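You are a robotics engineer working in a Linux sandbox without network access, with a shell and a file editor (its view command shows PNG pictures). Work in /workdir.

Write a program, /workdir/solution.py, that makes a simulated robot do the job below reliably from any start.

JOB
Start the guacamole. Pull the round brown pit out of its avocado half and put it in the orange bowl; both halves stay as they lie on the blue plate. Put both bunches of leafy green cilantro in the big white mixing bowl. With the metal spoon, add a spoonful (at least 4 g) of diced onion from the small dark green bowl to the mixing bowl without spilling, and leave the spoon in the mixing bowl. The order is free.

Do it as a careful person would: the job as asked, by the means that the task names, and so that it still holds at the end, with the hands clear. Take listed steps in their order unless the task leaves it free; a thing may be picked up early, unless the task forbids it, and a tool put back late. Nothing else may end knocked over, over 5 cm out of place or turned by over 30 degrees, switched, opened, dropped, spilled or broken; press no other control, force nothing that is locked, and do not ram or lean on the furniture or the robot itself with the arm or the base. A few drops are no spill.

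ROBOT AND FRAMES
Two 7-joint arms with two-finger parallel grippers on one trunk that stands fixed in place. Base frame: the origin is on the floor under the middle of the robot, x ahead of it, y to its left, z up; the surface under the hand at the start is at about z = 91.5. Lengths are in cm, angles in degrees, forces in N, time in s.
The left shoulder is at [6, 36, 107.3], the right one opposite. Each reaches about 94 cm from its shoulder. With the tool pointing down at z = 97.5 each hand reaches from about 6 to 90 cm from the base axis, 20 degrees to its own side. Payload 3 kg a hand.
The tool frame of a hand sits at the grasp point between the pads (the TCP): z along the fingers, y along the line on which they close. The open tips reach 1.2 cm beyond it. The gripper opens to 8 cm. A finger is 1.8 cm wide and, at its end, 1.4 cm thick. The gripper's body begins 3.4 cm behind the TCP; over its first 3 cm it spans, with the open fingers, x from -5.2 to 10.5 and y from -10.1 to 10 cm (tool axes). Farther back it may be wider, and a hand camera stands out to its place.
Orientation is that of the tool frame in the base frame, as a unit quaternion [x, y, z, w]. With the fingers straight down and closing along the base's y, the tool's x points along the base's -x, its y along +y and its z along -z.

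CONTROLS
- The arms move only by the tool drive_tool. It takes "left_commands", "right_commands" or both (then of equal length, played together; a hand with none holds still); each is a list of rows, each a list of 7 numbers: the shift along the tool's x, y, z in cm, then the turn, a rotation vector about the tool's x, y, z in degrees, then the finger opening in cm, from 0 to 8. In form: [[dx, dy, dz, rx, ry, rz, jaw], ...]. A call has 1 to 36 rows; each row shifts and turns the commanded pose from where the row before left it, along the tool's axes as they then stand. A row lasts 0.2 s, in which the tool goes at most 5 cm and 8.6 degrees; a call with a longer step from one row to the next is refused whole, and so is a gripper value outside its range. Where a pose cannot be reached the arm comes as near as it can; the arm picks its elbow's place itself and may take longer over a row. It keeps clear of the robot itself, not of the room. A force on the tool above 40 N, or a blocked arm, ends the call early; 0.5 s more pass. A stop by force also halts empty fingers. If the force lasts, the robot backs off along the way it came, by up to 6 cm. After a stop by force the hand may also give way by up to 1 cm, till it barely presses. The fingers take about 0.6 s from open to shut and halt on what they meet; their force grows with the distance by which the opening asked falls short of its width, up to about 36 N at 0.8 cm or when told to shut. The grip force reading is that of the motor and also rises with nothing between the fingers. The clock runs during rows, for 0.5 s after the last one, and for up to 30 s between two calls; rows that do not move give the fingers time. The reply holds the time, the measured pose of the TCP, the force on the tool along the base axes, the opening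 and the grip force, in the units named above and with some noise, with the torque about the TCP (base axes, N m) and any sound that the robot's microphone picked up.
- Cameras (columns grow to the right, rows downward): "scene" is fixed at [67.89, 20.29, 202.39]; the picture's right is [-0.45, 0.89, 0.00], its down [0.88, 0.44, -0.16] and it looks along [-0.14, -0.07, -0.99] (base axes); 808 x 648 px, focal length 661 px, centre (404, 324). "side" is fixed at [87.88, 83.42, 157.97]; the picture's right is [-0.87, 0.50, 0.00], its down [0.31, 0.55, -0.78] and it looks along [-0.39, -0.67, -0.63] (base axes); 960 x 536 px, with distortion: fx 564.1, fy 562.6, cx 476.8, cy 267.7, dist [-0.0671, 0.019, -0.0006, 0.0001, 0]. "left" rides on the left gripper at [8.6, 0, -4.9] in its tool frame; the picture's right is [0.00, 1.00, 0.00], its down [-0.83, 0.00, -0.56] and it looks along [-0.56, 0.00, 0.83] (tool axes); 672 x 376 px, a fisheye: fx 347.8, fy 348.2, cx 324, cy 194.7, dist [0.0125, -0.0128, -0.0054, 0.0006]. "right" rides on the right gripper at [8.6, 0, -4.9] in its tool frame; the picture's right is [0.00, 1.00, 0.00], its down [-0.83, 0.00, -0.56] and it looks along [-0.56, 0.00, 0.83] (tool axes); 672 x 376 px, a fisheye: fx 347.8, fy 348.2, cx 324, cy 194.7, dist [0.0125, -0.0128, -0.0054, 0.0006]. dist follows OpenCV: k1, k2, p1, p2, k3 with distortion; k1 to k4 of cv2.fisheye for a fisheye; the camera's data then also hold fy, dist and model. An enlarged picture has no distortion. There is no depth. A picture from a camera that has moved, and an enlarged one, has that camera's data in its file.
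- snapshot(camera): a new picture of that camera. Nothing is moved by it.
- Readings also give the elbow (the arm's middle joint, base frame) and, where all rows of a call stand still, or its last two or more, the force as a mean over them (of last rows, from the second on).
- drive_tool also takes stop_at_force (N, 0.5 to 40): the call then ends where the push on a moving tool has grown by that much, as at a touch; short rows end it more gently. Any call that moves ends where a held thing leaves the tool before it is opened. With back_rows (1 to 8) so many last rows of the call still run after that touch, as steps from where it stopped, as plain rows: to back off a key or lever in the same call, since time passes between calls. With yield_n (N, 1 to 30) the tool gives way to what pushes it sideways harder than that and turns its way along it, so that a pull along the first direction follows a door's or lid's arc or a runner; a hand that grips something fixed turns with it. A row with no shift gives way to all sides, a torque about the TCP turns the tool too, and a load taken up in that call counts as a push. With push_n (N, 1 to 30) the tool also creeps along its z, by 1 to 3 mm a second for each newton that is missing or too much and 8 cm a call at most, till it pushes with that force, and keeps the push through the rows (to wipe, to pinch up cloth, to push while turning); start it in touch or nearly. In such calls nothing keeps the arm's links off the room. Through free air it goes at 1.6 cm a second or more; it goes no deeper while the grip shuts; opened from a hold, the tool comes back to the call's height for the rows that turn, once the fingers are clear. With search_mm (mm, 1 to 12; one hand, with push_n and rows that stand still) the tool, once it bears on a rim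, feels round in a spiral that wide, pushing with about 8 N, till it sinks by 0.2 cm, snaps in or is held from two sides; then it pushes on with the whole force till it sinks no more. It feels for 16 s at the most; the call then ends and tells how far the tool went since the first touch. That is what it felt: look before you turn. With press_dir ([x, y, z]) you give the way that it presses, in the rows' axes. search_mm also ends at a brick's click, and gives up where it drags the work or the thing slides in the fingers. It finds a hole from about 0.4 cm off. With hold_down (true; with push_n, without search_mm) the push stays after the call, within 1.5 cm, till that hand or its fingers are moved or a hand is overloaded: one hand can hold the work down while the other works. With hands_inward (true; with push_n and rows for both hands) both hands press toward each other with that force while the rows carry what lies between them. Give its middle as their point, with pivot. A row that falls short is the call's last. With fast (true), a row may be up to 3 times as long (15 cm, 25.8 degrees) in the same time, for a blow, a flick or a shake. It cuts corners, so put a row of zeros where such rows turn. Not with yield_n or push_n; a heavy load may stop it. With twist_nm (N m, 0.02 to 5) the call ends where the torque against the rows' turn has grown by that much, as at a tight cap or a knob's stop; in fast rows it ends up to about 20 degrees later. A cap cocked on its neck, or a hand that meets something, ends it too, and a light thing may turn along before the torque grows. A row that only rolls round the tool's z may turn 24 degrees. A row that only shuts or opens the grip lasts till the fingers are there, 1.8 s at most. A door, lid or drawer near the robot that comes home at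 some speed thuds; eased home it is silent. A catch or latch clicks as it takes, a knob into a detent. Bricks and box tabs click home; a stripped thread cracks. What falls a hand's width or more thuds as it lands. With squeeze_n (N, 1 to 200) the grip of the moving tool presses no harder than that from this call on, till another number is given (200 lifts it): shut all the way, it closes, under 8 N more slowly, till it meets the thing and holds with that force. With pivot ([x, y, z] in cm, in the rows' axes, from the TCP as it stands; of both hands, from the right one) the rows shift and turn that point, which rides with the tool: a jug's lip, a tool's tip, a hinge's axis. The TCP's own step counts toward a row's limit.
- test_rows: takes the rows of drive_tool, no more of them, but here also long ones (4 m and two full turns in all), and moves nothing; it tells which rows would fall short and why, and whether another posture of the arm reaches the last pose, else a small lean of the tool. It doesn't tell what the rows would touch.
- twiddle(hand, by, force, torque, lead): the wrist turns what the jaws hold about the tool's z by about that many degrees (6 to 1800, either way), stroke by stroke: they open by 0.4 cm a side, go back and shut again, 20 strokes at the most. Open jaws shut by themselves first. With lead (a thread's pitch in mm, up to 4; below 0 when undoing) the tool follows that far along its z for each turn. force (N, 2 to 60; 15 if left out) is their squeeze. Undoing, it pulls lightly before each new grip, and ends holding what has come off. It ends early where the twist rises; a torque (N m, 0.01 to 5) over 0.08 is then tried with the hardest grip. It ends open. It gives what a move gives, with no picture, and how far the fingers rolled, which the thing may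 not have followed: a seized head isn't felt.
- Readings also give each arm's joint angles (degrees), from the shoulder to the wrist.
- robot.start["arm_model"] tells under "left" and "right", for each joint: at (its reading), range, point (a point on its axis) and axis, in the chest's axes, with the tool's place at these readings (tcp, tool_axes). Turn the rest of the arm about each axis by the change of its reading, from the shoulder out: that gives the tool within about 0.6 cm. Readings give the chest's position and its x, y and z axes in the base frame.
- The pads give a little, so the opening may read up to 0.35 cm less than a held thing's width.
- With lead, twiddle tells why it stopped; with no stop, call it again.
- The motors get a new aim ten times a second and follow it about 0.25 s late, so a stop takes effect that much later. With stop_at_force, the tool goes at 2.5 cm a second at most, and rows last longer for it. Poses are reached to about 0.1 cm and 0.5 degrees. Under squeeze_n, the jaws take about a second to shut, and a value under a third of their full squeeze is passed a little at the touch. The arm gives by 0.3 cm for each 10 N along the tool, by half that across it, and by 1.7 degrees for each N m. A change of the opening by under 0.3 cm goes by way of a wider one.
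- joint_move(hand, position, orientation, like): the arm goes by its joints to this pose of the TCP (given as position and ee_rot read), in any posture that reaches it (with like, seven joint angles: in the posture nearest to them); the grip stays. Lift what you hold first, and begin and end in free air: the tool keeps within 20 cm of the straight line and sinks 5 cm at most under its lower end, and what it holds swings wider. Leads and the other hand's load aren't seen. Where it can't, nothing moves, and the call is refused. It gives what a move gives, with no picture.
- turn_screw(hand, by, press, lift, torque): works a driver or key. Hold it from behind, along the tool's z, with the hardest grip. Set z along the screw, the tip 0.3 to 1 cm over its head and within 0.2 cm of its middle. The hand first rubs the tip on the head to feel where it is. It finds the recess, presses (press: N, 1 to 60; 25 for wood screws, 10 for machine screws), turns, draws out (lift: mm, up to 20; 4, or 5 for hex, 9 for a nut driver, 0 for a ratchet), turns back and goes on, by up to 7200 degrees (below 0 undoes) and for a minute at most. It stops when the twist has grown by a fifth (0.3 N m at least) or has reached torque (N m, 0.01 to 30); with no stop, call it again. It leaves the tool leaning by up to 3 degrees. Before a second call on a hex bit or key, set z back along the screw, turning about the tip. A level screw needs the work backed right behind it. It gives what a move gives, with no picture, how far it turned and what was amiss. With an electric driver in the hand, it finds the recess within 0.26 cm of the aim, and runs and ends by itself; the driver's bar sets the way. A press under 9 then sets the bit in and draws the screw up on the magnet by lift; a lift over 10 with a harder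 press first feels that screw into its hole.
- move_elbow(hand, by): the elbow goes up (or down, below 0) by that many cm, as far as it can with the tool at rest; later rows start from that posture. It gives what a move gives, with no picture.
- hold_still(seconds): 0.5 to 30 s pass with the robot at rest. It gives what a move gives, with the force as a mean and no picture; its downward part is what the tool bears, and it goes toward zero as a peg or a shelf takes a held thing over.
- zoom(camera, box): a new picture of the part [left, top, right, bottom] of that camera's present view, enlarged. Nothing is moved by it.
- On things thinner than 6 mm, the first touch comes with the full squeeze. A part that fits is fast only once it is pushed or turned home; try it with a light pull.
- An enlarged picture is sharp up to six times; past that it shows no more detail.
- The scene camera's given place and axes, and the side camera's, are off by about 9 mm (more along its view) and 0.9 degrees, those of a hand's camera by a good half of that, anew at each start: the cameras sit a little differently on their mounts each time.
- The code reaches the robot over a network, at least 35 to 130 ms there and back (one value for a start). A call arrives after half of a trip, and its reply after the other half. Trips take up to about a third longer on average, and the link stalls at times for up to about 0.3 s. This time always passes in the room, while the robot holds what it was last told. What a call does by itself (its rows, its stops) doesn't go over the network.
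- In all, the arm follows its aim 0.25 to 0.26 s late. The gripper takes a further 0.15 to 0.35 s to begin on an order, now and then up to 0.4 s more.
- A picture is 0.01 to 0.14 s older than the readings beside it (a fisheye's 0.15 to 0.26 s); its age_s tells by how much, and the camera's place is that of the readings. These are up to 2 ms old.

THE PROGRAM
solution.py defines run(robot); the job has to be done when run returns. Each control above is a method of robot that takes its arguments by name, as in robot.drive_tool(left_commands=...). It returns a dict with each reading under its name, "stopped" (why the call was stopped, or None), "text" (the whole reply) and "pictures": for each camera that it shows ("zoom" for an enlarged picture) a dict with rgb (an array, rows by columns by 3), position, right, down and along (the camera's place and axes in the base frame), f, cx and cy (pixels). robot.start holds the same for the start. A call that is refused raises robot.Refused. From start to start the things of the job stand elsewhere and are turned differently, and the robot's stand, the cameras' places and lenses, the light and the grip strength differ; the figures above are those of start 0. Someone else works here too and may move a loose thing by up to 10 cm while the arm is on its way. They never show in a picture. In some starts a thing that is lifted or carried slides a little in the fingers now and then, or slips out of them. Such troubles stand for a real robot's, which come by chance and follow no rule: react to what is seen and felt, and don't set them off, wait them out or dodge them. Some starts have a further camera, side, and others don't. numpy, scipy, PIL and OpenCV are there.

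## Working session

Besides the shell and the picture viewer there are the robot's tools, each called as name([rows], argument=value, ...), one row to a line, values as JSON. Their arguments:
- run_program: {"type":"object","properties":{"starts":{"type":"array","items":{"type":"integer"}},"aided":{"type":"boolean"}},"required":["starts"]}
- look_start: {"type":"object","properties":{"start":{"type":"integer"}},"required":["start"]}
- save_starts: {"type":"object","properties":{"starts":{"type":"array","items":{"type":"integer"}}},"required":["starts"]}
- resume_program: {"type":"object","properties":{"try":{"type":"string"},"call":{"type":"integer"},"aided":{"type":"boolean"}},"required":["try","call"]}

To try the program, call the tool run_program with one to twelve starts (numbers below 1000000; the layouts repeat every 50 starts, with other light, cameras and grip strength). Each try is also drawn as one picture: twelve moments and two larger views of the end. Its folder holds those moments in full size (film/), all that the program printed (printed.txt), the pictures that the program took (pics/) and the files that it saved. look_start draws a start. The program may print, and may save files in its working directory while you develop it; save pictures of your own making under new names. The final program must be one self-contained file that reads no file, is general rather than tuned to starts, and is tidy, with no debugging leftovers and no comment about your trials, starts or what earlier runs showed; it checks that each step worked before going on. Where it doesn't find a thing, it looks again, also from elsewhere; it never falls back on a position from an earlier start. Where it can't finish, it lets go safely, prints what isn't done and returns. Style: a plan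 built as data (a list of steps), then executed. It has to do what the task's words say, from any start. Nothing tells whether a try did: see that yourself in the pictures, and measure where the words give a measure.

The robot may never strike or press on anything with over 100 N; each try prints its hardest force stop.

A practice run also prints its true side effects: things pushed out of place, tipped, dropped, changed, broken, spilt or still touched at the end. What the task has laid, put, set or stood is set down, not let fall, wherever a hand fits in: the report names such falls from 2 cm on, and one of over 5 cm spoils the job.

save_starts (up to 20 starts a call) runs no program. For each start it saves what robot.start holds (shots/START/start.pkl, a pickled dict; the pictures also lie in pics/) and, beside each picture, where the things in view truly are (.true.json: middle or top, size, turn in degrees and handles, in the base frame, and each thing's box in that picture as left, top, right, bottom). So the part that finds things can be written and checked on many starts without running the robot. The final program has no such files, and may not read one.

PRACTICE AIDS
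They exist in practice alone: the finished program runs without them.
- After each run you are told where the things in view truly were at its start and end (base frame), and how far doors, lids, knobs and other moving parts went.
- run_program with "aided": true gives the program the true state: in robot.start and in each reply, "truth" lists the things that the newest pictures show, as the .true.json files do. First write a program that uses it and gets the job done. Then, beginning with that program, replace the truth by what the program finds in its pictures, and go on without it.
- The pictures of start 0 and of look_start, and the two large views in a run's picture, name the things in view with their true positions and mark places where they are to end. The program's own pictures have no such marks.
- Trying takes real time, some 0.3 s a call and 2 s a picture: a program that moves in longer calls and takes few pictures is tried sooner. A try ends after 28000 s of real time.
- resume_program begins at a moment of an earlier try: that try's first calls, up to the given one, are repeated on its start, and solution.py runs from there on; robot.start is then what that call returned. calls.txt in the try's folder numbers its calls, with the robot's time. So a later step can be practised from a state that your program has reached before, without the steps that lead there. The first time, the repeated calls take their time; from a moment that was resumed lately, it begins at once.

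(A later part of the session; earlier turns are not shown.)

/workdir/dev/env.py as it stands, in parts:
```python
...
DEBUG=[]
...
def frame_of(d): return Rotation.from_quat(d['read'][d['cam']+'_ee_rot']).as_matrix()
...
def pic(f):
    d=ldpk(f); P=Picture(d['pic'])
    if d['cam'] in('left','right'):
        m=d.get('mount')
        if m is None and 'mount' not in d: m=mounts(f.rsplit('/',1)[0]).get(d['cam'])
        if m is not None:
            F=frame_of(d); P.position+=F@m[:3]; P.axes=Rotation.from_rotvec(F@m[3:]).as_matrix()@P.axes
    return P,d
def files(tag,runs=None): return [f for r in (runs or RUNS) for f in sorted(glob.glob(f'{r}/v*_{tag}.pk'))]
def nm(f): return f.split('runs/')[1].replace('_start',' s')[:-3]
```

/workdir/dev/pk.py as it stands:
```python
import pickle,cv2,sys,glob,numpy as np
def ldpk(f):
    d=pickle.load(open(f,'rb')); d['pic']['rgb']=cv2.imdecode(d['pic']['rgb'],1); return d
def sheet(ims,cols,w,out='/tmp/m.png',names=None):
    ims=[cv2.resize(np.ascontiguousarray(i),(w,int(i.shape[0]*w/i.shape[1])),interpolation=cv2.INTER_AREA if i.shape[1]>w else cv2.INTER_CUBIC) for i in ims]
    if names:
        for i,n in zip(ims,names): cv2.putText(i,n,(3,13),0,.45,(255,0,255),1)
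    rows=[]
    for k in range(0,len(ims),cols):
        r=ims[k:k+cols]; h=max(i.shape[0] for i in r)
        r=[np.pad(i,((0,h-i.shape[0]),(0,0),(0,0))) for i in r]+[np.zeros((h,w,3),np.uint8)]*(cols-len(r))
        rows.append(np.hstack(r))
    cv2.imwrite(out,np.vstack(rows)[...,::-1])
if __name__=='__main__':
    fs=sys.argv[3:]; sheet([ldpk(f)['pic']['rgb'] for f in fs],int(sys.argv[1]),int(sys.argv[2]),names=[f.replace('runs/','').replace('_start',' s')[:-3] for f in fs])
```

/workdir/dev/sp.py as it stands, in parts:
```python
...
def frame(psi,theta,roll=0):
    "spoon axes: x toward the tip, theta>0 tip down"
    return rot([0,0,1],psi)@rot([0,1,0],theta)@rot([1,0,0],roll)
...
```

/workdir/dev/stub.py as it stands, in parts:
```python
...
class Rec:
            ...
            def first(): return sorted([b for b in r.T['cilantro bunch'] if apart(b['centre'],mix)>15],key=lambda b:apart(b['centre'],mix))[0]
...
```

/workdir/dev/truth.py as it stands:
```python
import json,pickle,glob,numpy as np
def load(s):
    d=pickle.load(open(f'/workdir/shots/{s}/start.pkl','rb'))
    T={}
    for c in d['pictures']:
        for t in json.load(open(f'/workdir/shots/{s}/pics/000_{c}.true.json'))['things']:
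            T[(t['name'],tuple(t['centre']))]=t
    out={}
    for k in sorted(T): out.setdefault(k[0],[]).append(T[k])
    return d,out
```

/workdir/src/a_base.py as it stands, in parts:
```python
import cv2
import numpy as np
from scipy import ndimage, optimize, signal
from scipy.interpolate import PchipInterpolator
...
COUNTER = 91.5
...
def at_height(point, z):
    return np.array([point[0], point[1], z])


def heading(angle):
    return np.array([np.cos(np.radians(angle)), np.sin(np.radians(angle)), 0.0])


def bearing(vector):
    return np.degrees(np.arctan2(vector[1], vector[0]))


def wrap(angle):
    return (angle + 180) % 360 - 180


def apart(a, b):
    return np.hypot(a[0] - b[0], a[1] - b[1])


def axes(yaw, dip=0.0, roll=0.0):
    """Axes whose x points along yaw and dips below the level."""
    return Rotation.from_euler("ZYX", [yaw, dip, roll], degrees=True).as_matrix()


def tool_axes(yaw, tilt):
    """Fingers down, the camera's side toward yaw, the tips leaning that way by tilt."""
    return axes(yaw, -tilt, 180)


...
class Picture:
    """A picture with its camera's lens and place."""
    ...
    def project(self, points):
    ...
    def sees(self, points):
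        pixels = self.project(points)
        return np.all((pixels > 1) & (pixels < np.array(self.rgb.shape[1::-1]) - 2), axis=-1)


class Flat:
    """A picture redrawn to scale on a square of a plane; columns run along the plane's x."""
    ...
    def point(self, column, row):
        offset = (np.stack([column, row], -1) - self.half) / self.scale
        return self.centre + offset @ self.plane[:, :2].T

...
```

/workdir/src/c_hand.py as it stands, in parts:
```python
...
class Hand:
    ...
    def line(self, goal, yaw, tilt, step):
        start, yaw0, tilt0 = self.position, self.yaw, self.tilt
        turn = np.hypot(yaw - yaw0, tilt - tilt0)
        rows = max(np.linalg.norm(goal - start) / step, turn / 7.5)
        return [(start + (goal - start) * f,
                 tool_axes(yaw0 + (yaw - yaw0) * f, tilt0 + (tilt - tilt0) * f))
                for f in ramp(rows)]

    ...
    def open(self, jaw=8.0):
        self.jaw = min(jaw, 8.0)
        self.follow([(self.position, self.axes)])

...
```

View /tmp/m.png

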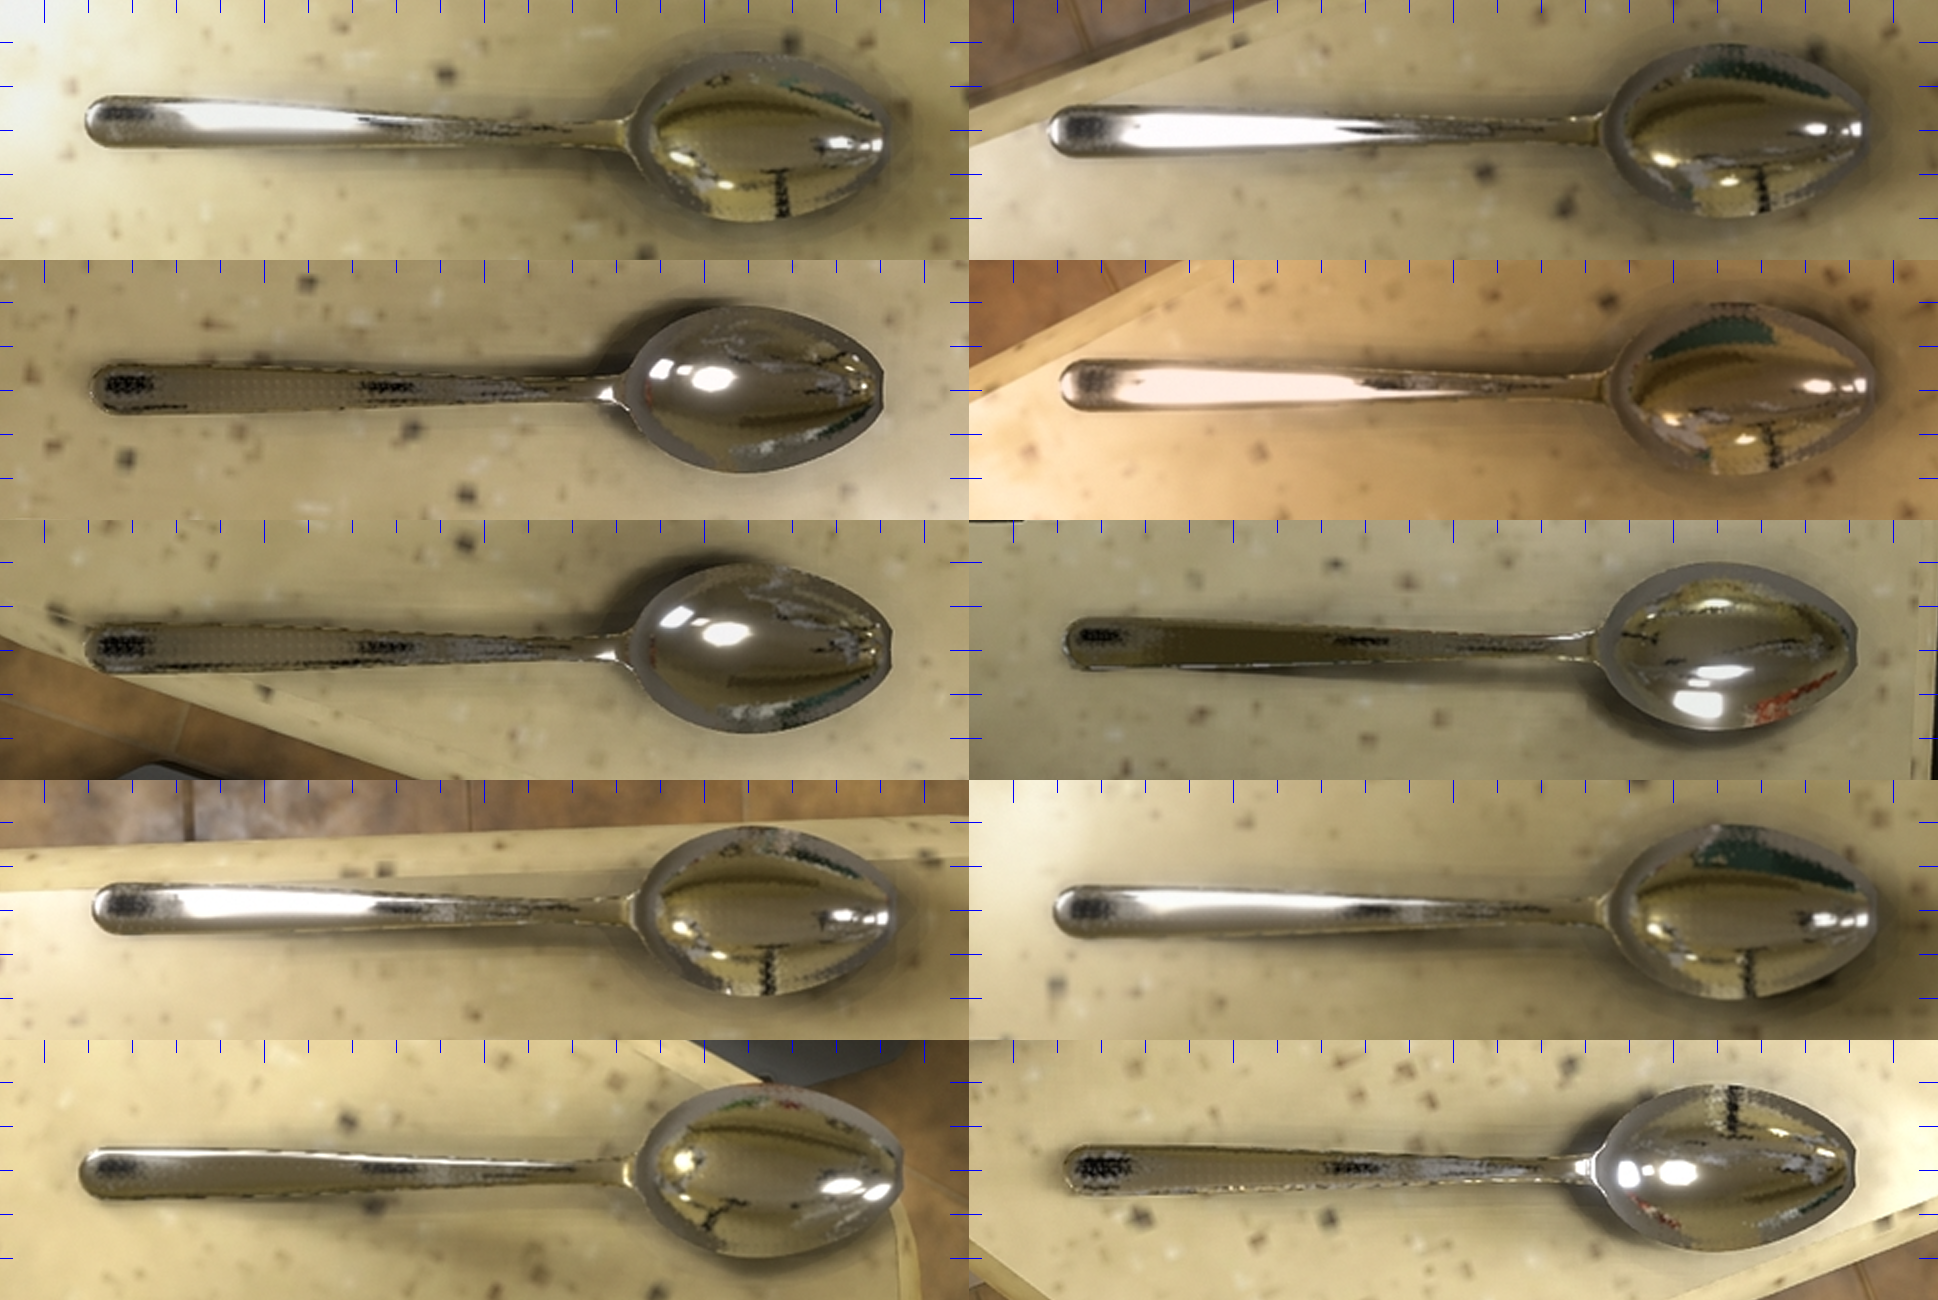

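```bash
cd /workdir; cat > src/b0_util.py <<'EOF'
def peak(image):
    """Column, row and value of the highest point, between pixels."""
    row, column = np.unravel_index(np.argmax(image), image.shape)

    def between(line, at):
        if not 0 < at < len(line) - 1:
            return at
        before, top, after = line[at - 1:at + 2]
        return at + 0.5 * (before - after) / min(before - 2 * top + after, -1e-9)

    return between(image[row], column), between(image[:, column], row), image[row, column]


def peaks(image, least, spacing):
    """The peaks over least, highest first."""
    image = image.astype(np.float32)
    while image.max() > least:
        column, row, value = peak(image)
        yield column, row, value
        cv2.circle(image, (round(column), round(row)), int(spacing), float(least), -1)


def edge_field(rgb, blur):
    """Edges as complex numbers: twice the angle of their normal, and a clearness up to 1."""
    image = cv2.GaussianBlur(np.log(rgb.astype(np.float32) + 30), (0, 0), blur)
    down, right = np.gradient(image * blur, axis=(0, 1))
    field = np.sum((right + 1j * down) ** 2, axis=2)
    size = np.sqrt(np.abs(field))
    return field / (size * (size + 0.03) + 1e-12)


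def correlate(image, kernel):
    parts = (np.real, np.imag) if np.iscomplexobj(image) else (np.real,)
    return sum(cv2.filter2D(part(image).astype(np.float32), -1, part(kernel).astype(np.float32),
                            borderType=cv2.BORDER_CONSTANT) for part in parts)


def offsets(reach, scale):
    """A square grid of offsets as complex numbers."""
    steps = np.arange(-int(reach * scale), int(reach * scale) + 1) / scale
    return steps[None, :] + 1j * steps[:, None]


EOF
cat > src/b2_find.py <<'EOF'
# ---------------------------------------------------------------- finding things

Found = namedtuple("Found", "centre yaw", defaults=[0.0])
Colour = namedtuple("Colour", "hue saturation value redness")


def ring_colour(picture, centre, inner, outer):
    """The usual colour between two radii round a centre."""
    points = centre + np.array([radius * heading(angle) for angle in range(0, 360, 5)
                                for radius in np.linspace(inner, outer, 5)])
    x, y = np.round(picture.project(points[picture.sees(points)])).astype(int).T
    rgb = np.median(picture.rgb[y, x], axis=0) + 1 if len(x) else np.ones(3)
    hsv = cv2.cvtColor(np.float32([[rgb / 256]]), cv2.COLOR_RGB2HSV)[0, 0]
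    return Colour(*hsv, np.log(rgb[0] / rgb[1]))


def find_rim(picture, near, reach, radius, z, fits):
    """The clearest round rim within reach of near whose colours fit."""
    flat = Flat(picture, at_height(near, z), reach + radius + 1, 6 if reach > 30 else 10)
    grid = offsets(radius + 1, flat.scale)
    ring = np.exp(-((np.abs(grid) - radius) * flat.scale / 1.3) ** 2)
    ring /= ring.sum()
    seen = ndimage.binary_erosion(flat.valid, iterations=3)
    score = correlate(edge_field(flat.rgb, 1.2) * seen, ring * np.exp(2j * np.angle(grid)))
    score *= (flat.radius < reach) / np.maximum(correlate(seen, ring), 0.6)
    for column, row, v in peaks(score, 0.4, 1.5 * flat.scale):
        centre = flat.point(column, row)
        if fits(partial(ring_colour, picture, centre)):
            DEBUG.append(v)
            return Found(at_height(centre, COUNTER))
    return None


def find_mixing_bowl(picture, near, reach):
    def fits(colour):
        wall = colour(9.3, 10.4)
        return wall.saturation < 0.42 and wall.value > 0.3

    return find_rim(picture, near, reach, 10.8, COUNTER + 9.1, fits)


def find_onion_bowl(picture, near, reach):
    def fits(colour):
        wall, onion = colour(4.3, 4.8), colour(1.5, 3.2)
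        return (wall.value < 0.5 and wall.redness < 0.15 and onion.saturation < 0.45
                and onion.redness > wall.redness + 0.06)

    return find_rim(picture, near, reach, 5.05, COUNTER + 4.8, fits)


def find_orange_bowl(picture, near, reach):
    def fits(colour):
        lip, inside = colour(6.5, 6.8), colour(3, 5.5)
        return inside.value > 0.35 and inside.saturation < 0.55 and lip.redness > inside.redness + 0.1

    return find_rim(picture, near, reach, 6.75, COUNTER + 5.3, fits)


def brown(flat):
    hue, saturation, value = flat.hsv()
    return (wrap(hue - 18) < 17) & (wrap(hue - 18) > -22) & (saturation > 0.45) & (value > 0.1) & flat.valid


def find_pit(picture, near, reach):
    """A brown ball of the pit's size at the height of near, with little brown round it."""
    def best(flat, reach):
        size = np.abs(offsets(2.8, flat.scale))
        inside, outside = size < 1.75, (size > 1.75) & (size < 2.6)
        shares = [correlate(brown(flat), zone) / np.maximum(correlate(flat.valid, zone), 0.7 * zone.sum())
                  for zone in (inside, outside)]
        column, row, score = peak((shares[0] - shares[1]) * (flat.radius < reach))
        return flat.point(column, row), score

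    centre, score = best(Flat(picture, near, reach + 3, 6 if reach > 30 else 10), reach)
    sight = centre - picture.position
    facing = axes(bearing(sight), np.degrees(np.arctan2(-sight[2], apart(sight, (0, 0)))) - 90)
    centre, score = best(Flat(picture, centre, 4.5, 20, facing), 1.5)
    sight = centre - picture.position
    DEBUG.append(score)
    return Found(centre + sight * (near[2] - centre[2]) / sight[2]) if score > 0.6 else None


def spoon_outline():
    """Points round the spoon as it lies: along it from its middle, across it, over the counter."""
    along, across, height = np.array([
        (-9.4, 0.0, 0.2), (-9.2, 0.4, 0.2), (-8.6, 0.58, 0.2), (-5.5, 0.57, 0.5), (-2.5, 0.45, 1.0),
        (1.5, 0.3, 1.6), (2.7, 0.27, 1.7), (3.3, 0.45, 1.5), (4.0, 1.3, 1.4), (5.0, 1.8, 1.3),
        (6.1, 1.93, 1.2), (7.0, 1.8, 1.2), (8.0, 1.4, 1.2), (8.8, 0.85, 1.2), (9.25, 0.4, 1.2),
        (9.35, 0.0, 1.2)]).T
    knots = np.r_[0, np.cumsum(np.hypot(np.diff(along), np.diff(across)))]
    side = PchipInterpolator(knots, np.c_[along, across, height])(np.arange(0.1, knots[-1], 0.2))
    return np.r_[side, side[::-1] * [1, -1, 1]]


SPOON = spoon_outline()
SPOON_HEAD = SPOON[:, 0] > 3.3


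def spoon_match(picture, field, origin, frame):
    """How well the edges of a picture follow the spoon's head and handle in that pose."""
    points = origin + SPOON @ frame.T
    pixels = picture.project(points)
    way = (np.roll(pixels, 1, axis=0) - np.roll(pixels, -1, axis=0)) @ [1, 1j]
    edges = ndimage.map_coordinates(field, pixels.T[::-1], order=1)
    match, seen = -np.real(edges * np.exp(-2j * np.angle(way))), picture.sees(points)
    return [match[part & seen].sum() / max(np.sum(part & seen), 0.45 * part.sum())
            for part in (SPOON_HEAD, ~SPOON_HEAD)]


def climb(score, start, steps):
    """The top of score near start, and its value."""
    corners = start + np.r_[np.zeros((1, len(steps))), np.diag(steps)]
    top = optimize.minimize(lambda x: -score(x), start, method="Nelder-Mead",
                            options={"initial_simplex": corners, "xatol": 0.01, "fatol": 0.001})
    return top.x, -top.fun


def find_spoon(picture, near, reach):
    """The spoon lying on the counter; its yaw points to its head."""
    flat = Flat(picture, at_height(near, COUNTER + 1.2), reach + 10, 7)
    field = edge_field(flat.rgb, 1.0) * ndimage.binary_erosion(flat.valid, iterations=3)
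    guesses, half = [], 10 * flat.scale
    for yaw in range(0, 360, 4):
        outline = SPOON[:, :2] @ [1, 1j] * np.exp(1j * np.radians(yaw)) * flat.scale
        normals = -np.exp(2j * np.angle(np.roll(outline, 1) - np.roll(outline, -1)))
        scores = []
        for part in (SPOON_HEAD, ~SPOON_HEAD):
            kernel, at = np.zeros((2 * half + 1,) * 2, complex), np.round(outline[part])
            np.add.at(kernel, (half + at.imag.astype(int), half + at.real.astype(int)), normals[part])
            scores.append(np.maximum(correlate(field, kernel), 0))
        column, row, score = peak(scores[0] * scores[1] * (flat.radius < reach))
        guesses.append((score, (*flat.point(column, row)[:2], yaw)))
    blur = max(1.0, 0.07 * picture.focal[0] / np.linalg.norm(flat.centre - picture.position))
    field = edge_field(picture.rgb, blur)

    def match(pose):
        head, handle = spoon_match(picture, field, at_height(pose, COUNTER), axes(pose[2]))
        return (head + handle + 2 * min(head, handle)) / 4

    tops = [climb(match, np.array(pose), [0.3, 0.3, 2]) for _, pose in sorted(guesses)[-8:]]
    pose, score = max(tops, key=lambda top: top[1])
    DEBUG.append(score)
    return Found(at_height(pose, COUNTER), pose[2]) if score > 0.3 else None
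EOF
sed -i 's/^import cv2$/from collections import namedtuple\nfrom functools import partial\n\nimport cv2/; s/from scipy import ndimage, optimize, signal/from scipy import ndimage, optimize/' src/a_base.py
cat > /tmp/t2.py <<'EOF'
exec(open('/workdir/dev/env.py').read())
from truth import load
B={'mixing bowl':find_mixing_bowl,'onion prep bowl':find_onion_bowl,'serving bowl':find_orange_bowl,'avocado pit':find_pit}
S=[(str(s),Picture(d['pictures']['scene']),T) for s in range(50) for d,T in [load(s)]]+[(nm(f),P,d['T']) for f in files('scene') for P,d in [pic(f)]]
for n,fn in B.items():
    t=time.time(); miss=[];bad=[];sc=[]
    for name,P,T in S:
        r=fn(P,np.array([60,0,95.3]),75)
        if r is None: miss.append(name+('' if n in T else '-'))
        elif n not in T or apart(r.centre,T[n][0]['centre'])>5: bad.append((name,r.centre,round(float(DEBUG[-1]),2)))
        else: sc.append(DEBUG[-1])
    print(n,'miss',miss,'bad',bad,np.percentile(sc,[0,10,50]),round((time.time()-t)/len(S),2))
H={'mixing bowl':('spoonin','overmix','count','herbin?','herbover?'),'onion prep bowl':('calleft?','onion','load'),'serving bowl':('orange','pitin'),'avocado pit':('pit9','pit3','pitin')}
for n,tags in H.items():
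    for tag in tags:
        out=[]
        for f in files(tag):
            P,d=pic(f); c=np.array(d['T'][n][0]['centre']); r=B[n](P,c+[2,1,0],12)
            out.append('  --  ' if r is None else '%.2f/%02d'%(apart(r.centre,c),DEBUG[-1]*100))
        print(n,tag,' '.join(out))
EOF
python3 /tmp/t2.py
```

```text
mixing bowl miss [] bad [('1', array([70.66, 35.6 , 91.5 ]), 0.75), ('3', array([76.12, 36.67, 91.5 ]), 0.82), ('4', array([77.05, 35.37, 91.5 ]), 0.87), ('6', array([68.33, 38.5 , 91.5 ]), 0.86), ('9', array([75.65, 40.86, 91.5 ]), 0.87), ('12', array([73.44, 30.29, 91.5 ]), 0.75), ('13', array([ 75.14, -24.42,  91.5 ]), 0.83), ('18', array([75.  , 43.86, 91.5 ]), 0.86), ('21', array([74.78, 30.1 , 91.5 ]), 0.82), ('22', array([72.64, 39.49, 91.5 ]), 0.85), ('24', array([75.15, 36.82, 91.5 ]), 0.88), ('25', array([71.89, 38.55, 91.5 ]), 0.77), ('27', array([69.94, 35.92, 91.5 ]), 0.81), ('28', array([76.8 , 39.87, 91.5 ]), 0.86), ('34', array([74.8 , 43.18, 91.5 ]), 0.86), ('37', array([74.56, 36.49, 91.5 ]), 0.81), ('38', array([75.66, 38.26, 91.5 ]), 0.81), ('44', array([75.68, 40.11, 91.5 ]), 0.87), ('020 s1/v01_scene', array([70.66, 35.59, 91.5 ]), 0.74), ('021 s3/v01_scene', array([76.12, 36.67, 91.5 ]), 0.82), ('021 s4/v01_scene', array([77.06, 35.39, 91.5 ]), 0.86), ('021 s6/v01_scene', array([68.33, 38.5 , 91.5 ]), 0.86), ('021 s7/v01_scene', array([71.9 , 37.56, 91.5 ]), 0.85)] [0.68 0.76 0.8 ] 0.2
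onion prep bowl miss [] bad [('5', array([ 85.53, -21.45,  91.5 ]), 0.51), ('12', array([75.  , 39.26, 91.5 ]), 0.48), ('25', array([72.76, 47.61, 91.5 ]), 0.44)] [0.47 0.75 0.8 ] 0.17
serving bowl miss ['4', '7', '9', '16', '18', '22', '23', '32', '37', '020 s1/v01_scene', '021 s10/v01_scene', '021 s4/v01_scene', '021 s7/v01_scene'] bad [('21', array([73.66, 27.01, 91.5 ]), 0.41), ('41', array([102.27, -16.78,  91.5 ]), 0.4), ('47', array([ 12.48, -31.2 ,  91.5 ]), 0.66), ('021 s3/v01_scene', array([74.76, 33.55, 91.5 ]), 0.41)] [0.4  0.58 0.8 ] 0.22
avocado pit miss [] bad [('10', array([101.64,   2.83,  95.3 ]), 0.75), ('36', array([94.73, -2.84, 95.3 ]), 0.62), ('021 s10/v01_scene', array([101.66,   2.84,  95.3 ]), 0.76)] [0.61 0.65 0.76] 0.2
mixing bowl spoonin 0.10/76 0.20/69 0.53/68 0.11/82 0.18/82 0.61/59 0.12/66
mixing bowl overmix 0.08/70 0.14/59 0.51/58 0.23/70 0.16/62 0.24/72 0.75/60 0.67/59 0.38/54
mixing bowl count 0.12/73 0.19/79 0.39/65 0.30/75 0.29/76 0.93/64 0.21/72
mixing bowl herbin? 0.34/59 0.31/66 0.68/68 0.48/59 0.12/66 0.11/67 0.37/68 0.31/62 0.65/66 0.68/62 0.54/68 0.71/68
mixing bowl herbover? 0.37/40 0.30/50 0.81/51 0.74/54   --   0.21/55 0.11/52 0.34/52 0.26/45 0.78/45 0.84/53 1.17/44 0.39/45
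onion prep bowl calleft? 0.11/69 0.06/81 0.07/84 0.09/68 0.17/81 0.11/84 0.05/71 0.15/81 0.05/85 0.09/70 0.11/80 0.06/84 0.19/71 0.22/81 0.10/85 0.33/63 0.31/76 0.21/79 0.27/65 0.18/74 0.15/78 0.03/68 0.03/78 0.05/82
onion prep bowl onion 0.12/59 0.27/77 0.26/81   --   0.15/46 0.09/82 0.13/64 0.32/78 0.27/76 0.15/43
onion prep bowl load 0.13/67 0.26/79 0.17/60 0.05/63 0.12/78 0.08/63 0.26/76 0.02/75 0.09/55
serving bowl orange 0.12/64   --   0.22/68 0.18/68 0.08/68 0.10/66 0.08/68   --     --   0.17/62
serving bowl pitin 0.17/82   --   0.28/82 0.14/83 0.08/83 0.08/81 0.29/82   --     --   0.17/79
avocado pit pit9 0.09/80 0.24/88 0.20/78 0.18/94 0.11/81 0.14/76 0.09/83 0.02/87 0.02/85 0.18/76
avocado pit pit3 0.06/82 0.22/87 0.17/78 0.30/92 0.07/85 0.36/75 0.07/81 0.25/87 0.27/87 0.24/75
avocado pit pitin 0.20/82 0.21/87 0.16/81 0.14/94 0.10/84 0.18/75 0.10/82 0.14/89 0.15/88 0.20/77
```

```bash
cd /workdir; cat > /tmp/t3.py <<'EOF'
exec(open('/workdir/dev/env.py').read())
for tag in ('scene','spoonfar','spoonfar_z','spoonnear','spoonshut'):
    out=[]; t0=time.time()
    for f in files(tag):
        P,d=pic(f); t=d['T']['spoon'][0]; c=np.array(t['centre']); r=find_spoon(P,c+[2,1,0],30 if tag=='scene' else 12)
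        if r is None: out.append('--/%02d'%(DEBUG[-1]*100)); continue
        e=(r.centre-c)@axes(t['yaw']); out.append('%.1f,%.1f,%.0f/%02d'%(e[0],e[1],wrap(r.yaw-t['yaw']),DEBUG[-1]*100))
    print(tag,'  '.join(out),round((time.time()-t0)/len(out),1))
EOF
python3 /tmp/t3.py
```

```text
scene -1.0,0.6,-1/62  0.0,0.6,0/68  0.2,-0.6,0/69  0.7,0.7,1/63  -0.4,-1.2,1/72  -0.3,-0.6,-1/69  -1.4,1.8,-4/56  -1.3,0.9,0/66  2.1,-1.9,0/64  0.8,-2.1,-0/71 2.3
spoonfar 0.1,0.1,1/51  0.1,0.1,1/55  -0.1,0.0,0/76  0.3,0.1,1/50  0.0,0.0,0/76  0.0,-0.1,0/73  0.3,0.1,-0/57  0.5,0.1,0/49  0.2,0.1,-0/60  -0.1,0.0,-0/74 1.1
spoonfar_z 0.1,0.1,1/54  0.2,0.2,1/53  -0.1,-0.0,0/77  0.5,-0.2,1/53  -0.0,-0.1,0/76  0.0,-0.1,-0/70  0.1,0.1,-0/63  0.3,0.2,1/54  0.2,0.1,-1/63  -0.0,-0.0,-0/72 1.2
spoonnear 0.0,0.0,2/55  --/25  -0.2,-0.0,-0/69  0.2,-0.1,1/53  0.0,0.0,0/73  -0.0,-0.1,-0/71  0.1,-0.0,1/61  0.2,0.4,0/43  0.2,0.1,-1/52  0.0,0.0,-0/72 1.1
spoonshut -0.5,0.1,1/61  3.9,2.8,-9/34  -0.4,-0.9,8/50  0.1,-0.0,1/65  -0.8,-0.0,-0/57  -0.5,0.7,-8/41  -0.9,-0.7,8/48  -4.2,-7.8,165/46  -0.1,-0.9,12/45  -0.8,0.7,-7/51 1.1
```

```bash
cd /workdir; cat > /tmp/t3.py <<'EOF'
exec(open('/workdir/dev/env.py').read())
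ims=[]
for f in files('spoonshut')+files('spoonnear')[1:3]:
    P,d=pic(f); t=d['T']['spoon'][0]; c=np.array(t['centre']); r=find_spoon(P,c+[2,1,0],12); im=P.rgb.copy()
    for o,y,col in ((c,t['yaw'],(0,255,0)),)+(((r.centre,r.yaw,(255,0,255)),) if r else ()):
        for q in P.project(at_height(o,COUNTER)+SPOON[::2]@axes(y).T): cv2.circle(im,tuple(np.round(q).astype(int).tolist()),1,col,-1)
    ims.append(im)
sheet(ims,3,640)
from truth import load
for s in (4,7,9,16,18,22,0,1,2,3):
    d,T=load(s); P=Picture(d['pictures']['scene']); c=np.array(T['serving bowl'][0]['centre'])
    r=find_rim(P,c,5,6.75,COUNTER+5.3,lambda c:True); p=at_height(r.centre,96.8)
    print(s,round(float(DEBUG[-1]),2),[np.array(ring_colour(P,p,*a)) for a in ((6.2,6.5),(6.5,6.8),(6.8,7.1),(3,5.5))])
for f in files('orange'):
    P,d=pic(f); c=np.array(d['T']['serving bowl'][0]['centre'])
    r=find_rim(P,c,5,6.75,COUNTER+5.3,lambda c:True); p=at_height(r.centre,96.8)
    print(nm(f),round(float(DEBUG[-1]),2),[np.array(ring_colour(P,p,*a)) for a in ((6.2,6.5),(6.5,6.8),(6.8,7.1),(3,5.5))])
EOF
python3 /tmp/t3.py
```

```text
4 0.84 [array([35.56,  0.3 ,  0.89,  0.13]), array([31.37,  0.36,  0.84,  0.19]), array([21.47,  0.58,  0.64,  0.47]), array([37.  ,  0.27,  0.86,  0.11])]
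7 0.8 [array([37.5 ,  0.29,  0.92,  0.11]), array([26.58,  0.33,  0.93,  0.21]), array([24.43,  0.37,  0.87,  0.25]), array([40.53,  0.27,  0.83,  0.09])]
9 0.62 [array([37.35,  0.33,  0.91,  0.13]), array([31.5 ,  0.34,  0.92,  0.18]), array([31.14,  0.45,  0.69,  0.24]), array([38.29,  0.3 ,  0.98,  0.12])]
16 0.83 [array([38.54,  0.27,  0.9 ,  0.1 ]), array([30.38,  0.35,  0.89,  0.19]), array([24.95,  0.66,  0.6 ,  0.49]), array([38.92,  0.25,  0.86,  0.09])]
18 0.84 [array([36.22,  0.26,  0.83,  0.11]), array([30.71,  0.32,  0.79,  0.17]), array([22.05,  0.53,  0.62,  0.41]), array([38.9 ,  0.22,  0.8 ,  0.08])]Traceback (most recent call last):
  File "/tmp/t3.py", line 12, in <module>
    r=find_rim(P,c,5,6.75,COUNTER+5.3,lambda c:True); p=at_height(r.centre,96.8)
                                                                  ^^^^^^^^
AttributeError: 'NoneType' object has no attribute 'centre'
```

View /tmp/m.png

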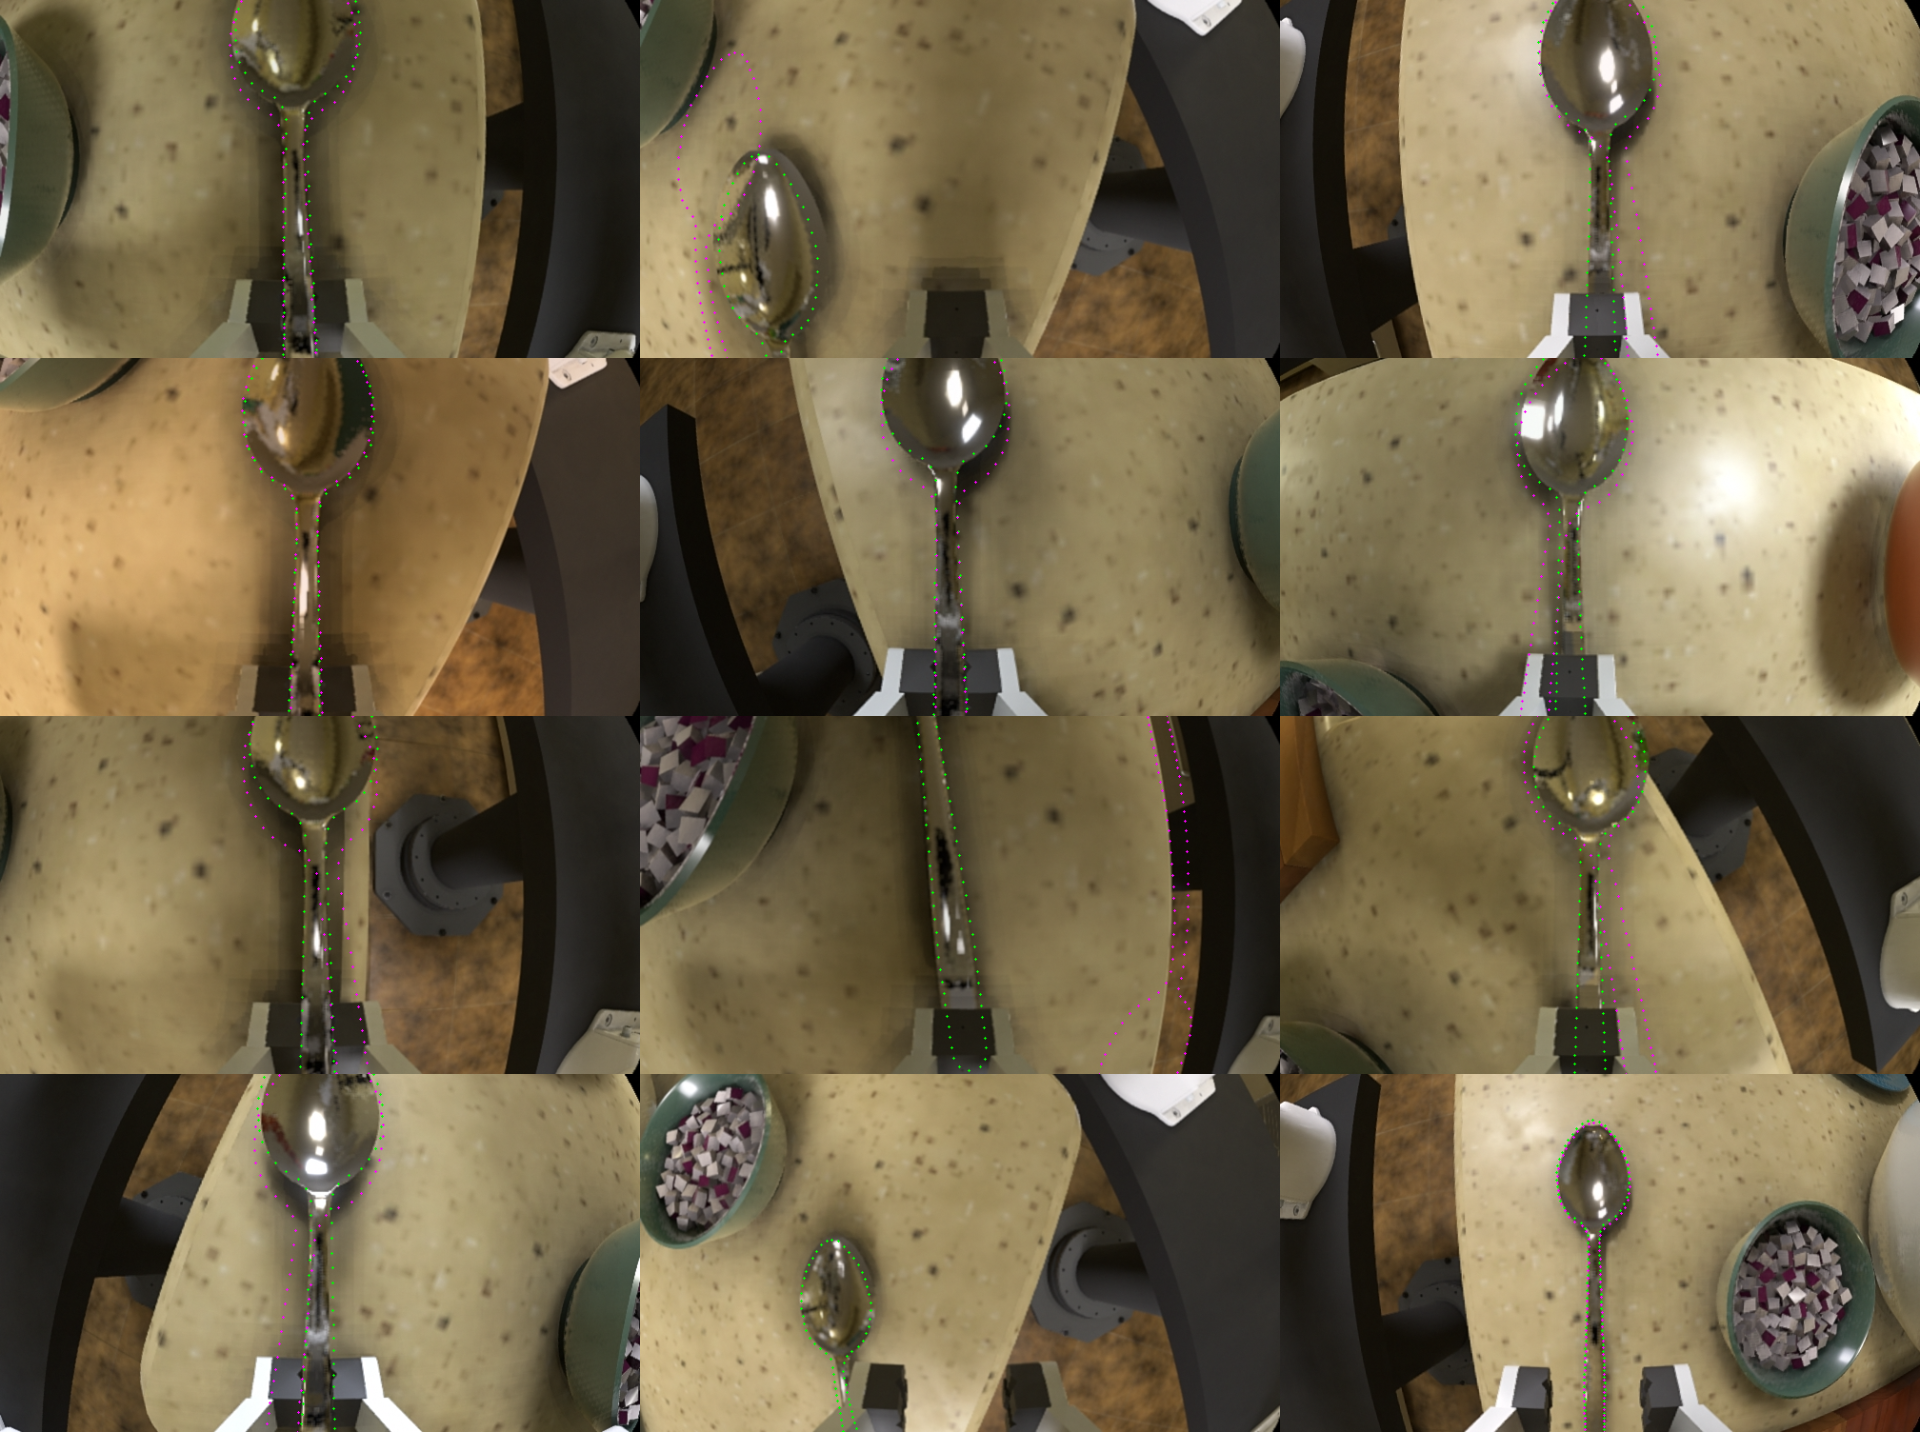

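```bash
cd /workdir; python3 - <<'EOF'
s=open('src/b2_find.py').read()
s=s.replace("return wall.saturation < 0.42 and wall.value > 0.3","return wall.saturation < 0.42 and wall.value > 0.3 and wall.redness > -0.15")
s=s.replace('''        lip, inside = colour(6.5, 6.8), colour(3, 5.5)
        return inside.value > 0.35 and inside.saturation < 0.55 and lip.redness > inside.redness + 0.1''',
'''        lip = max(colour(radius, radius + 0.15).redness for radius in np.arange(6.3, 7.2, 0.15))
        inside = colour(3, 5.5)
        return (inside.value > 0.35 and inside.saturation < 0.6
                and lip - 0.1 > inside.redness > -0.05)''')
s=s.replace("peaks(score, 0.4, 1.5 * flat.scale)","peaks(score, 0.6 if reach > 30 else 0.4, 1.5 * flat.scale)")
a=s.index("    blur = max(1.0, 0.07"); 
s=s[:a]+'''    field = edge_field(picture.rgb, 1.0)

    def match(pose):
        return spoon_match(picture, field, at_height(pose, COUNTER), axes(pose[2]))

    tops = [climb(match, np.array(pose), [0.3, 0.3, 2]) for _, pose in sorted(guesses)[-8:]]
    pose, score = max(tops, key=lambda top: top[1])
    DEBUG.append(score)
    return Found(at_height(pose, COUNTER), pose[2]) if score > 0.3 else None


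SPOON_GRIP = np.array([-3.0, 0.0, 1.6])
SPOON_TILT = 35.0


def spoon_in_hand(picture, position, frame):
    """How far the spoon has slid forward and dipped in the fingers, or None if it isn't there."""
    field = edge_field(picture.rgb, 1.3)

    def match(grip):
        slide, dip, across = grip
        level = frame @ tool_axes(0, SPOON_TILT).T @ axes(0, dip)
        return spoon_match(picture, field, position + level @ ([slide, across, 0] - SPOON_GRIP), level)

    grips = [np.array([slide, dip, across]) for slide in np.arange(-2.5, 2.6, 0.25)
             for dip in np.arange(-15, 31, 2.5) for across in (-0.12, 0, 0.12)]
    tops = [climb(match, grip, [0.1, 1, 0.05]) for grip in sorted(grips, key=match)[-4:]]
    grip, score = max(tops, key=lambda top: top[1])
    DEBUG.append(score)
    return grip if score > 0.3 else None
'''
s=s.replace('''    return [match[part & seen].sum() / max(np.sum(part & seen), 0.45 * part.sum())
            for part in (SPOON_HEAD, ~SPOON_HEAD)]''','''    head, handle = [match[part & seen].sum() / max(np.sum(part & seen), 0.45 * part.sum())
                    for part in (SPOON_HEAD, ~SPOON_HEAD)]
    return (head + handle + 2 * min(head, handle)) / 4''')
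open('src/b2_find.py','w').write(s)
EOF
cat > /tmp/t3.py <<'EOF'
exec(open('/workdir/dev/env.py').read())
for tag in ('scene','spoonfar','spoonfar_z','spoonnear'):
    out=[]; t0=time.time()
    for f in files(tag):
        P,d=pic(f); t=d['T']['spoon'][0]; c=np.array(t['centre']); r=find_spoon(P,c+[2,1,0],30 if tag=='scene' else 12)
        if r is None: out.append('--/%02d'%(DEBUG[-1]*100)); continue
        e=(r.centre-c)@axes(t['yaw']); out.append('%.1f,%.1f,%.0f/%02d'%(e[0],e[1],wrap(r.yaw-t['yaw']),DEBUG[-1]*100))
    print(tag,'  '.join(out),round((time.time()-t0)/len(out),1))
for tag in ('spoonshut','onion','load','overmix','count'):
    out=[]; t0=time.time()
    for f in files(tag):
        P,d=pic(f); r=spoon_in_hand(P,np.array(d['read'][d['cam']+'_position']),frame_of(d))
        out.append(('--' if r is None else '%.1f,%.0f,%.1f'%tuple(r))+'/%02d'%(DEBUG[-1]*100)+('' if d['read'][d['cam']+'_gripper_width']>.4 else 'E'))
    print(tag,'  '.join(out),round((time.time()-t0)/len(out),1))
EOF
python3 /tmp/t3.py & python3 /tmp/t2.py > /tmp/o2; wait; cat /tmp/o2
```

```text
scene -1.0,0.6,-1/62  0.0,0.6,0/68  0.2,-0.6,0/69  0.7,0.7,1/63  -0.4,-1.2,1/72  -0.3,-0.6,-1/69  -1.4,1.8,-4/56  -1.3,0.9,0/66  2.1,-1.9,0/64  0.8,-2.1,-0/71 2.6
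spoonfar 0.1,0.1,1/51  0.1,0.1,1/55  -0.1,0.0,0/76  0.3,0.1,1/50  0.0,0.0,0/76  0.0,-0.1,0/73  0.3,0.1,-0/57  0.5,0.1,0/49  0.2,0.1,-0/60  -0.1,0.0,-0/74 1.2
spoonfar_z 0.1,0.1,1/51  0.2,0.2,1/45  -0.1,-0.0,0/71  0.4,-0.2,1/50  -0.0,-0.0,0/71  0.0,-0.1,-0/69  0.1,0.1,-0/60  0.3,0.2,1/50  0.2,0.1,-1/55  0.0,-0.0,-0/68 1.2
spoonnear -0.0,-0.3,4/39  --/23  -0.2,-0.0,-0/68  0.1,-0.1,0/49  -0.0,0.0,0/71  0.0,-0.1,-0/69  0.1,0.1,-0/60  0.3,0.4,0/41  0.2,0.1,-1/49  0.0,0.0,-0/70 1.3
spoonshut -0.6,-3,0.0/50  --/11E  -0.1,6,-0.1/49E  -0.0,-2,-0.1/63  0.0,-4,0.1/49  0.2,9,-0.1/40E  0.3,1,0.0/65  --/20E  0.0,5,-0.1/33E  0.1,5,-0.0/51 0.2
onion -1.9,-10,0.0/52  --/07E  --/09E  0.0,-1,-0.2/50  -1.5,-9,0.0/51  --/10E  0.1,11,-0.0/62  --/04E  --/08E  -1.7,-6,-0.0/53 0.2
load -2.0,-14,0.0/46  --/09E  -0.2,5,-0.1/54  -2.0,-12,0.1/43  --/08E  -0.4,-0,-0.1/53  --/04E  --/07E  -1.9,-8,0.0/48 0.2
overmix 0.2,4,0.1/60  --/06E  -0.2,4,-0.1/62  0.3,2,0.1/64  --/14E  -0.3,2,-0.1/69  --/06E  --/06E  0.1,3,-0.1/61 0.2
count 0.2,2,0.1/46  --/17E  -0.8,15,-0.1/68  0.3,1,0.0/49  -0.2,6,-0.1/59  --/14E  0.1,2,-0.0/49 0.2
mixing bowl miss ['25'] bad [] [0.61 0.73 0.8 ] 0.24
onion prep bowl miss ['5', '12', '25', '42'] bad [] [0.67 0.75 0.8 ] 0.2
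serving bowl miss ['3', '9', '21', '22', '23', '24', '38', '40'] bad [('47', array([ 12.48, -31.2 ,  91.5 ]), 0.66)] [0.6  0.66 0.81] 0.25
avocado pit miss [] bad [('10', array([101.64,   2.83,  95.3 ]), 0.75), ('36', array([94.73, -2.84, 95.3 ]), 0.62), ('021 s10/v01_scene', array([101.66,   2.84,  95.3 ]), 0.76)] [0.61 0.65 0.76] 0.23
mixing bowl spoonin 0.10/76 0.20/69 0.53/68 0.11/82 0.18/82 0.61/59 0.12/66
mixing bowl overmix 0.08/70 0.14/59 0.51/58 0.23/70 0.16/62 0.24/72 0.75/60 0.67/59 0.38/54
mixing bowl count 0.12/73 0.19/79 0.39/65 0.30/75 0.29/76 0.93/64 0.21/72
mixing bowl herbin? 0.34/59 0.31/66 0.68/68 0.48/59 0.12/66 0.11/67 0.37/68 0.31/62 0.65/66 0.68/62 0.54/68 0.71/68
mixing bowl herbover?   --   0.30/50 0.81/51 0.74/54   --   0.21/55 0.11/52 0.34/52   --     --   0.84/53   --   0.39/45
onion prep bowl calleft? 0.11/69 0.06/81 0.07/84 0.09/68 0.17/81 0.11/84 0.05/71 0.15/81 0.05/85 0.09/70 0.11/80 0.06/84 0.19/71 0.22/81 0.10/85 0.33/63 0.31/76 0.21/79 0.27/65 0.18/74 0.15/78 0.03/68 0.03/78 0.05/82
onion prep bowl onion 0.12/59 0.27/77 0.26/81   --   0.15/46 0.09/82 0.13/64 0.32/78 0.27/76 0.15/43
onion prep bowl load 0.13/67 0.26/79 0.17/60 0.05/63 0.12/78 0.08/63 0.26/76 0.02/75 0.09/55
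serving bowl orange 0.12/64 0.21/70 0.22/68 0.18/68 0.08/68 0.10/66 0.08/68 0.21/67 0.17/68 0.17/62
serving bowl pitin 0.17/82 0.25/85 0.28/82 0.14/83 0.08/83 0.08/81 0.29/82 0.22/82 0.16/85 0.17/79
avocado pit pit9 0.09/80 0.24/88 0.20/78 0.18/94 0.11/81 0.14/76 0.09/83 0.02/87 0.02/85 0.18/76
avocado pit pit3 0.06/82 0.22/87 0.17/78 0.30/92 0.07/85 0.36/75 0.07/81 0.25/87 0.27/87 0.24/75
avocado pit pitin 0.20/82 0.21/87 0.16/81 0.14/94 0.10/84 0.18/75 0.10/82 0.14/89 0.15/88 0.20/77
```

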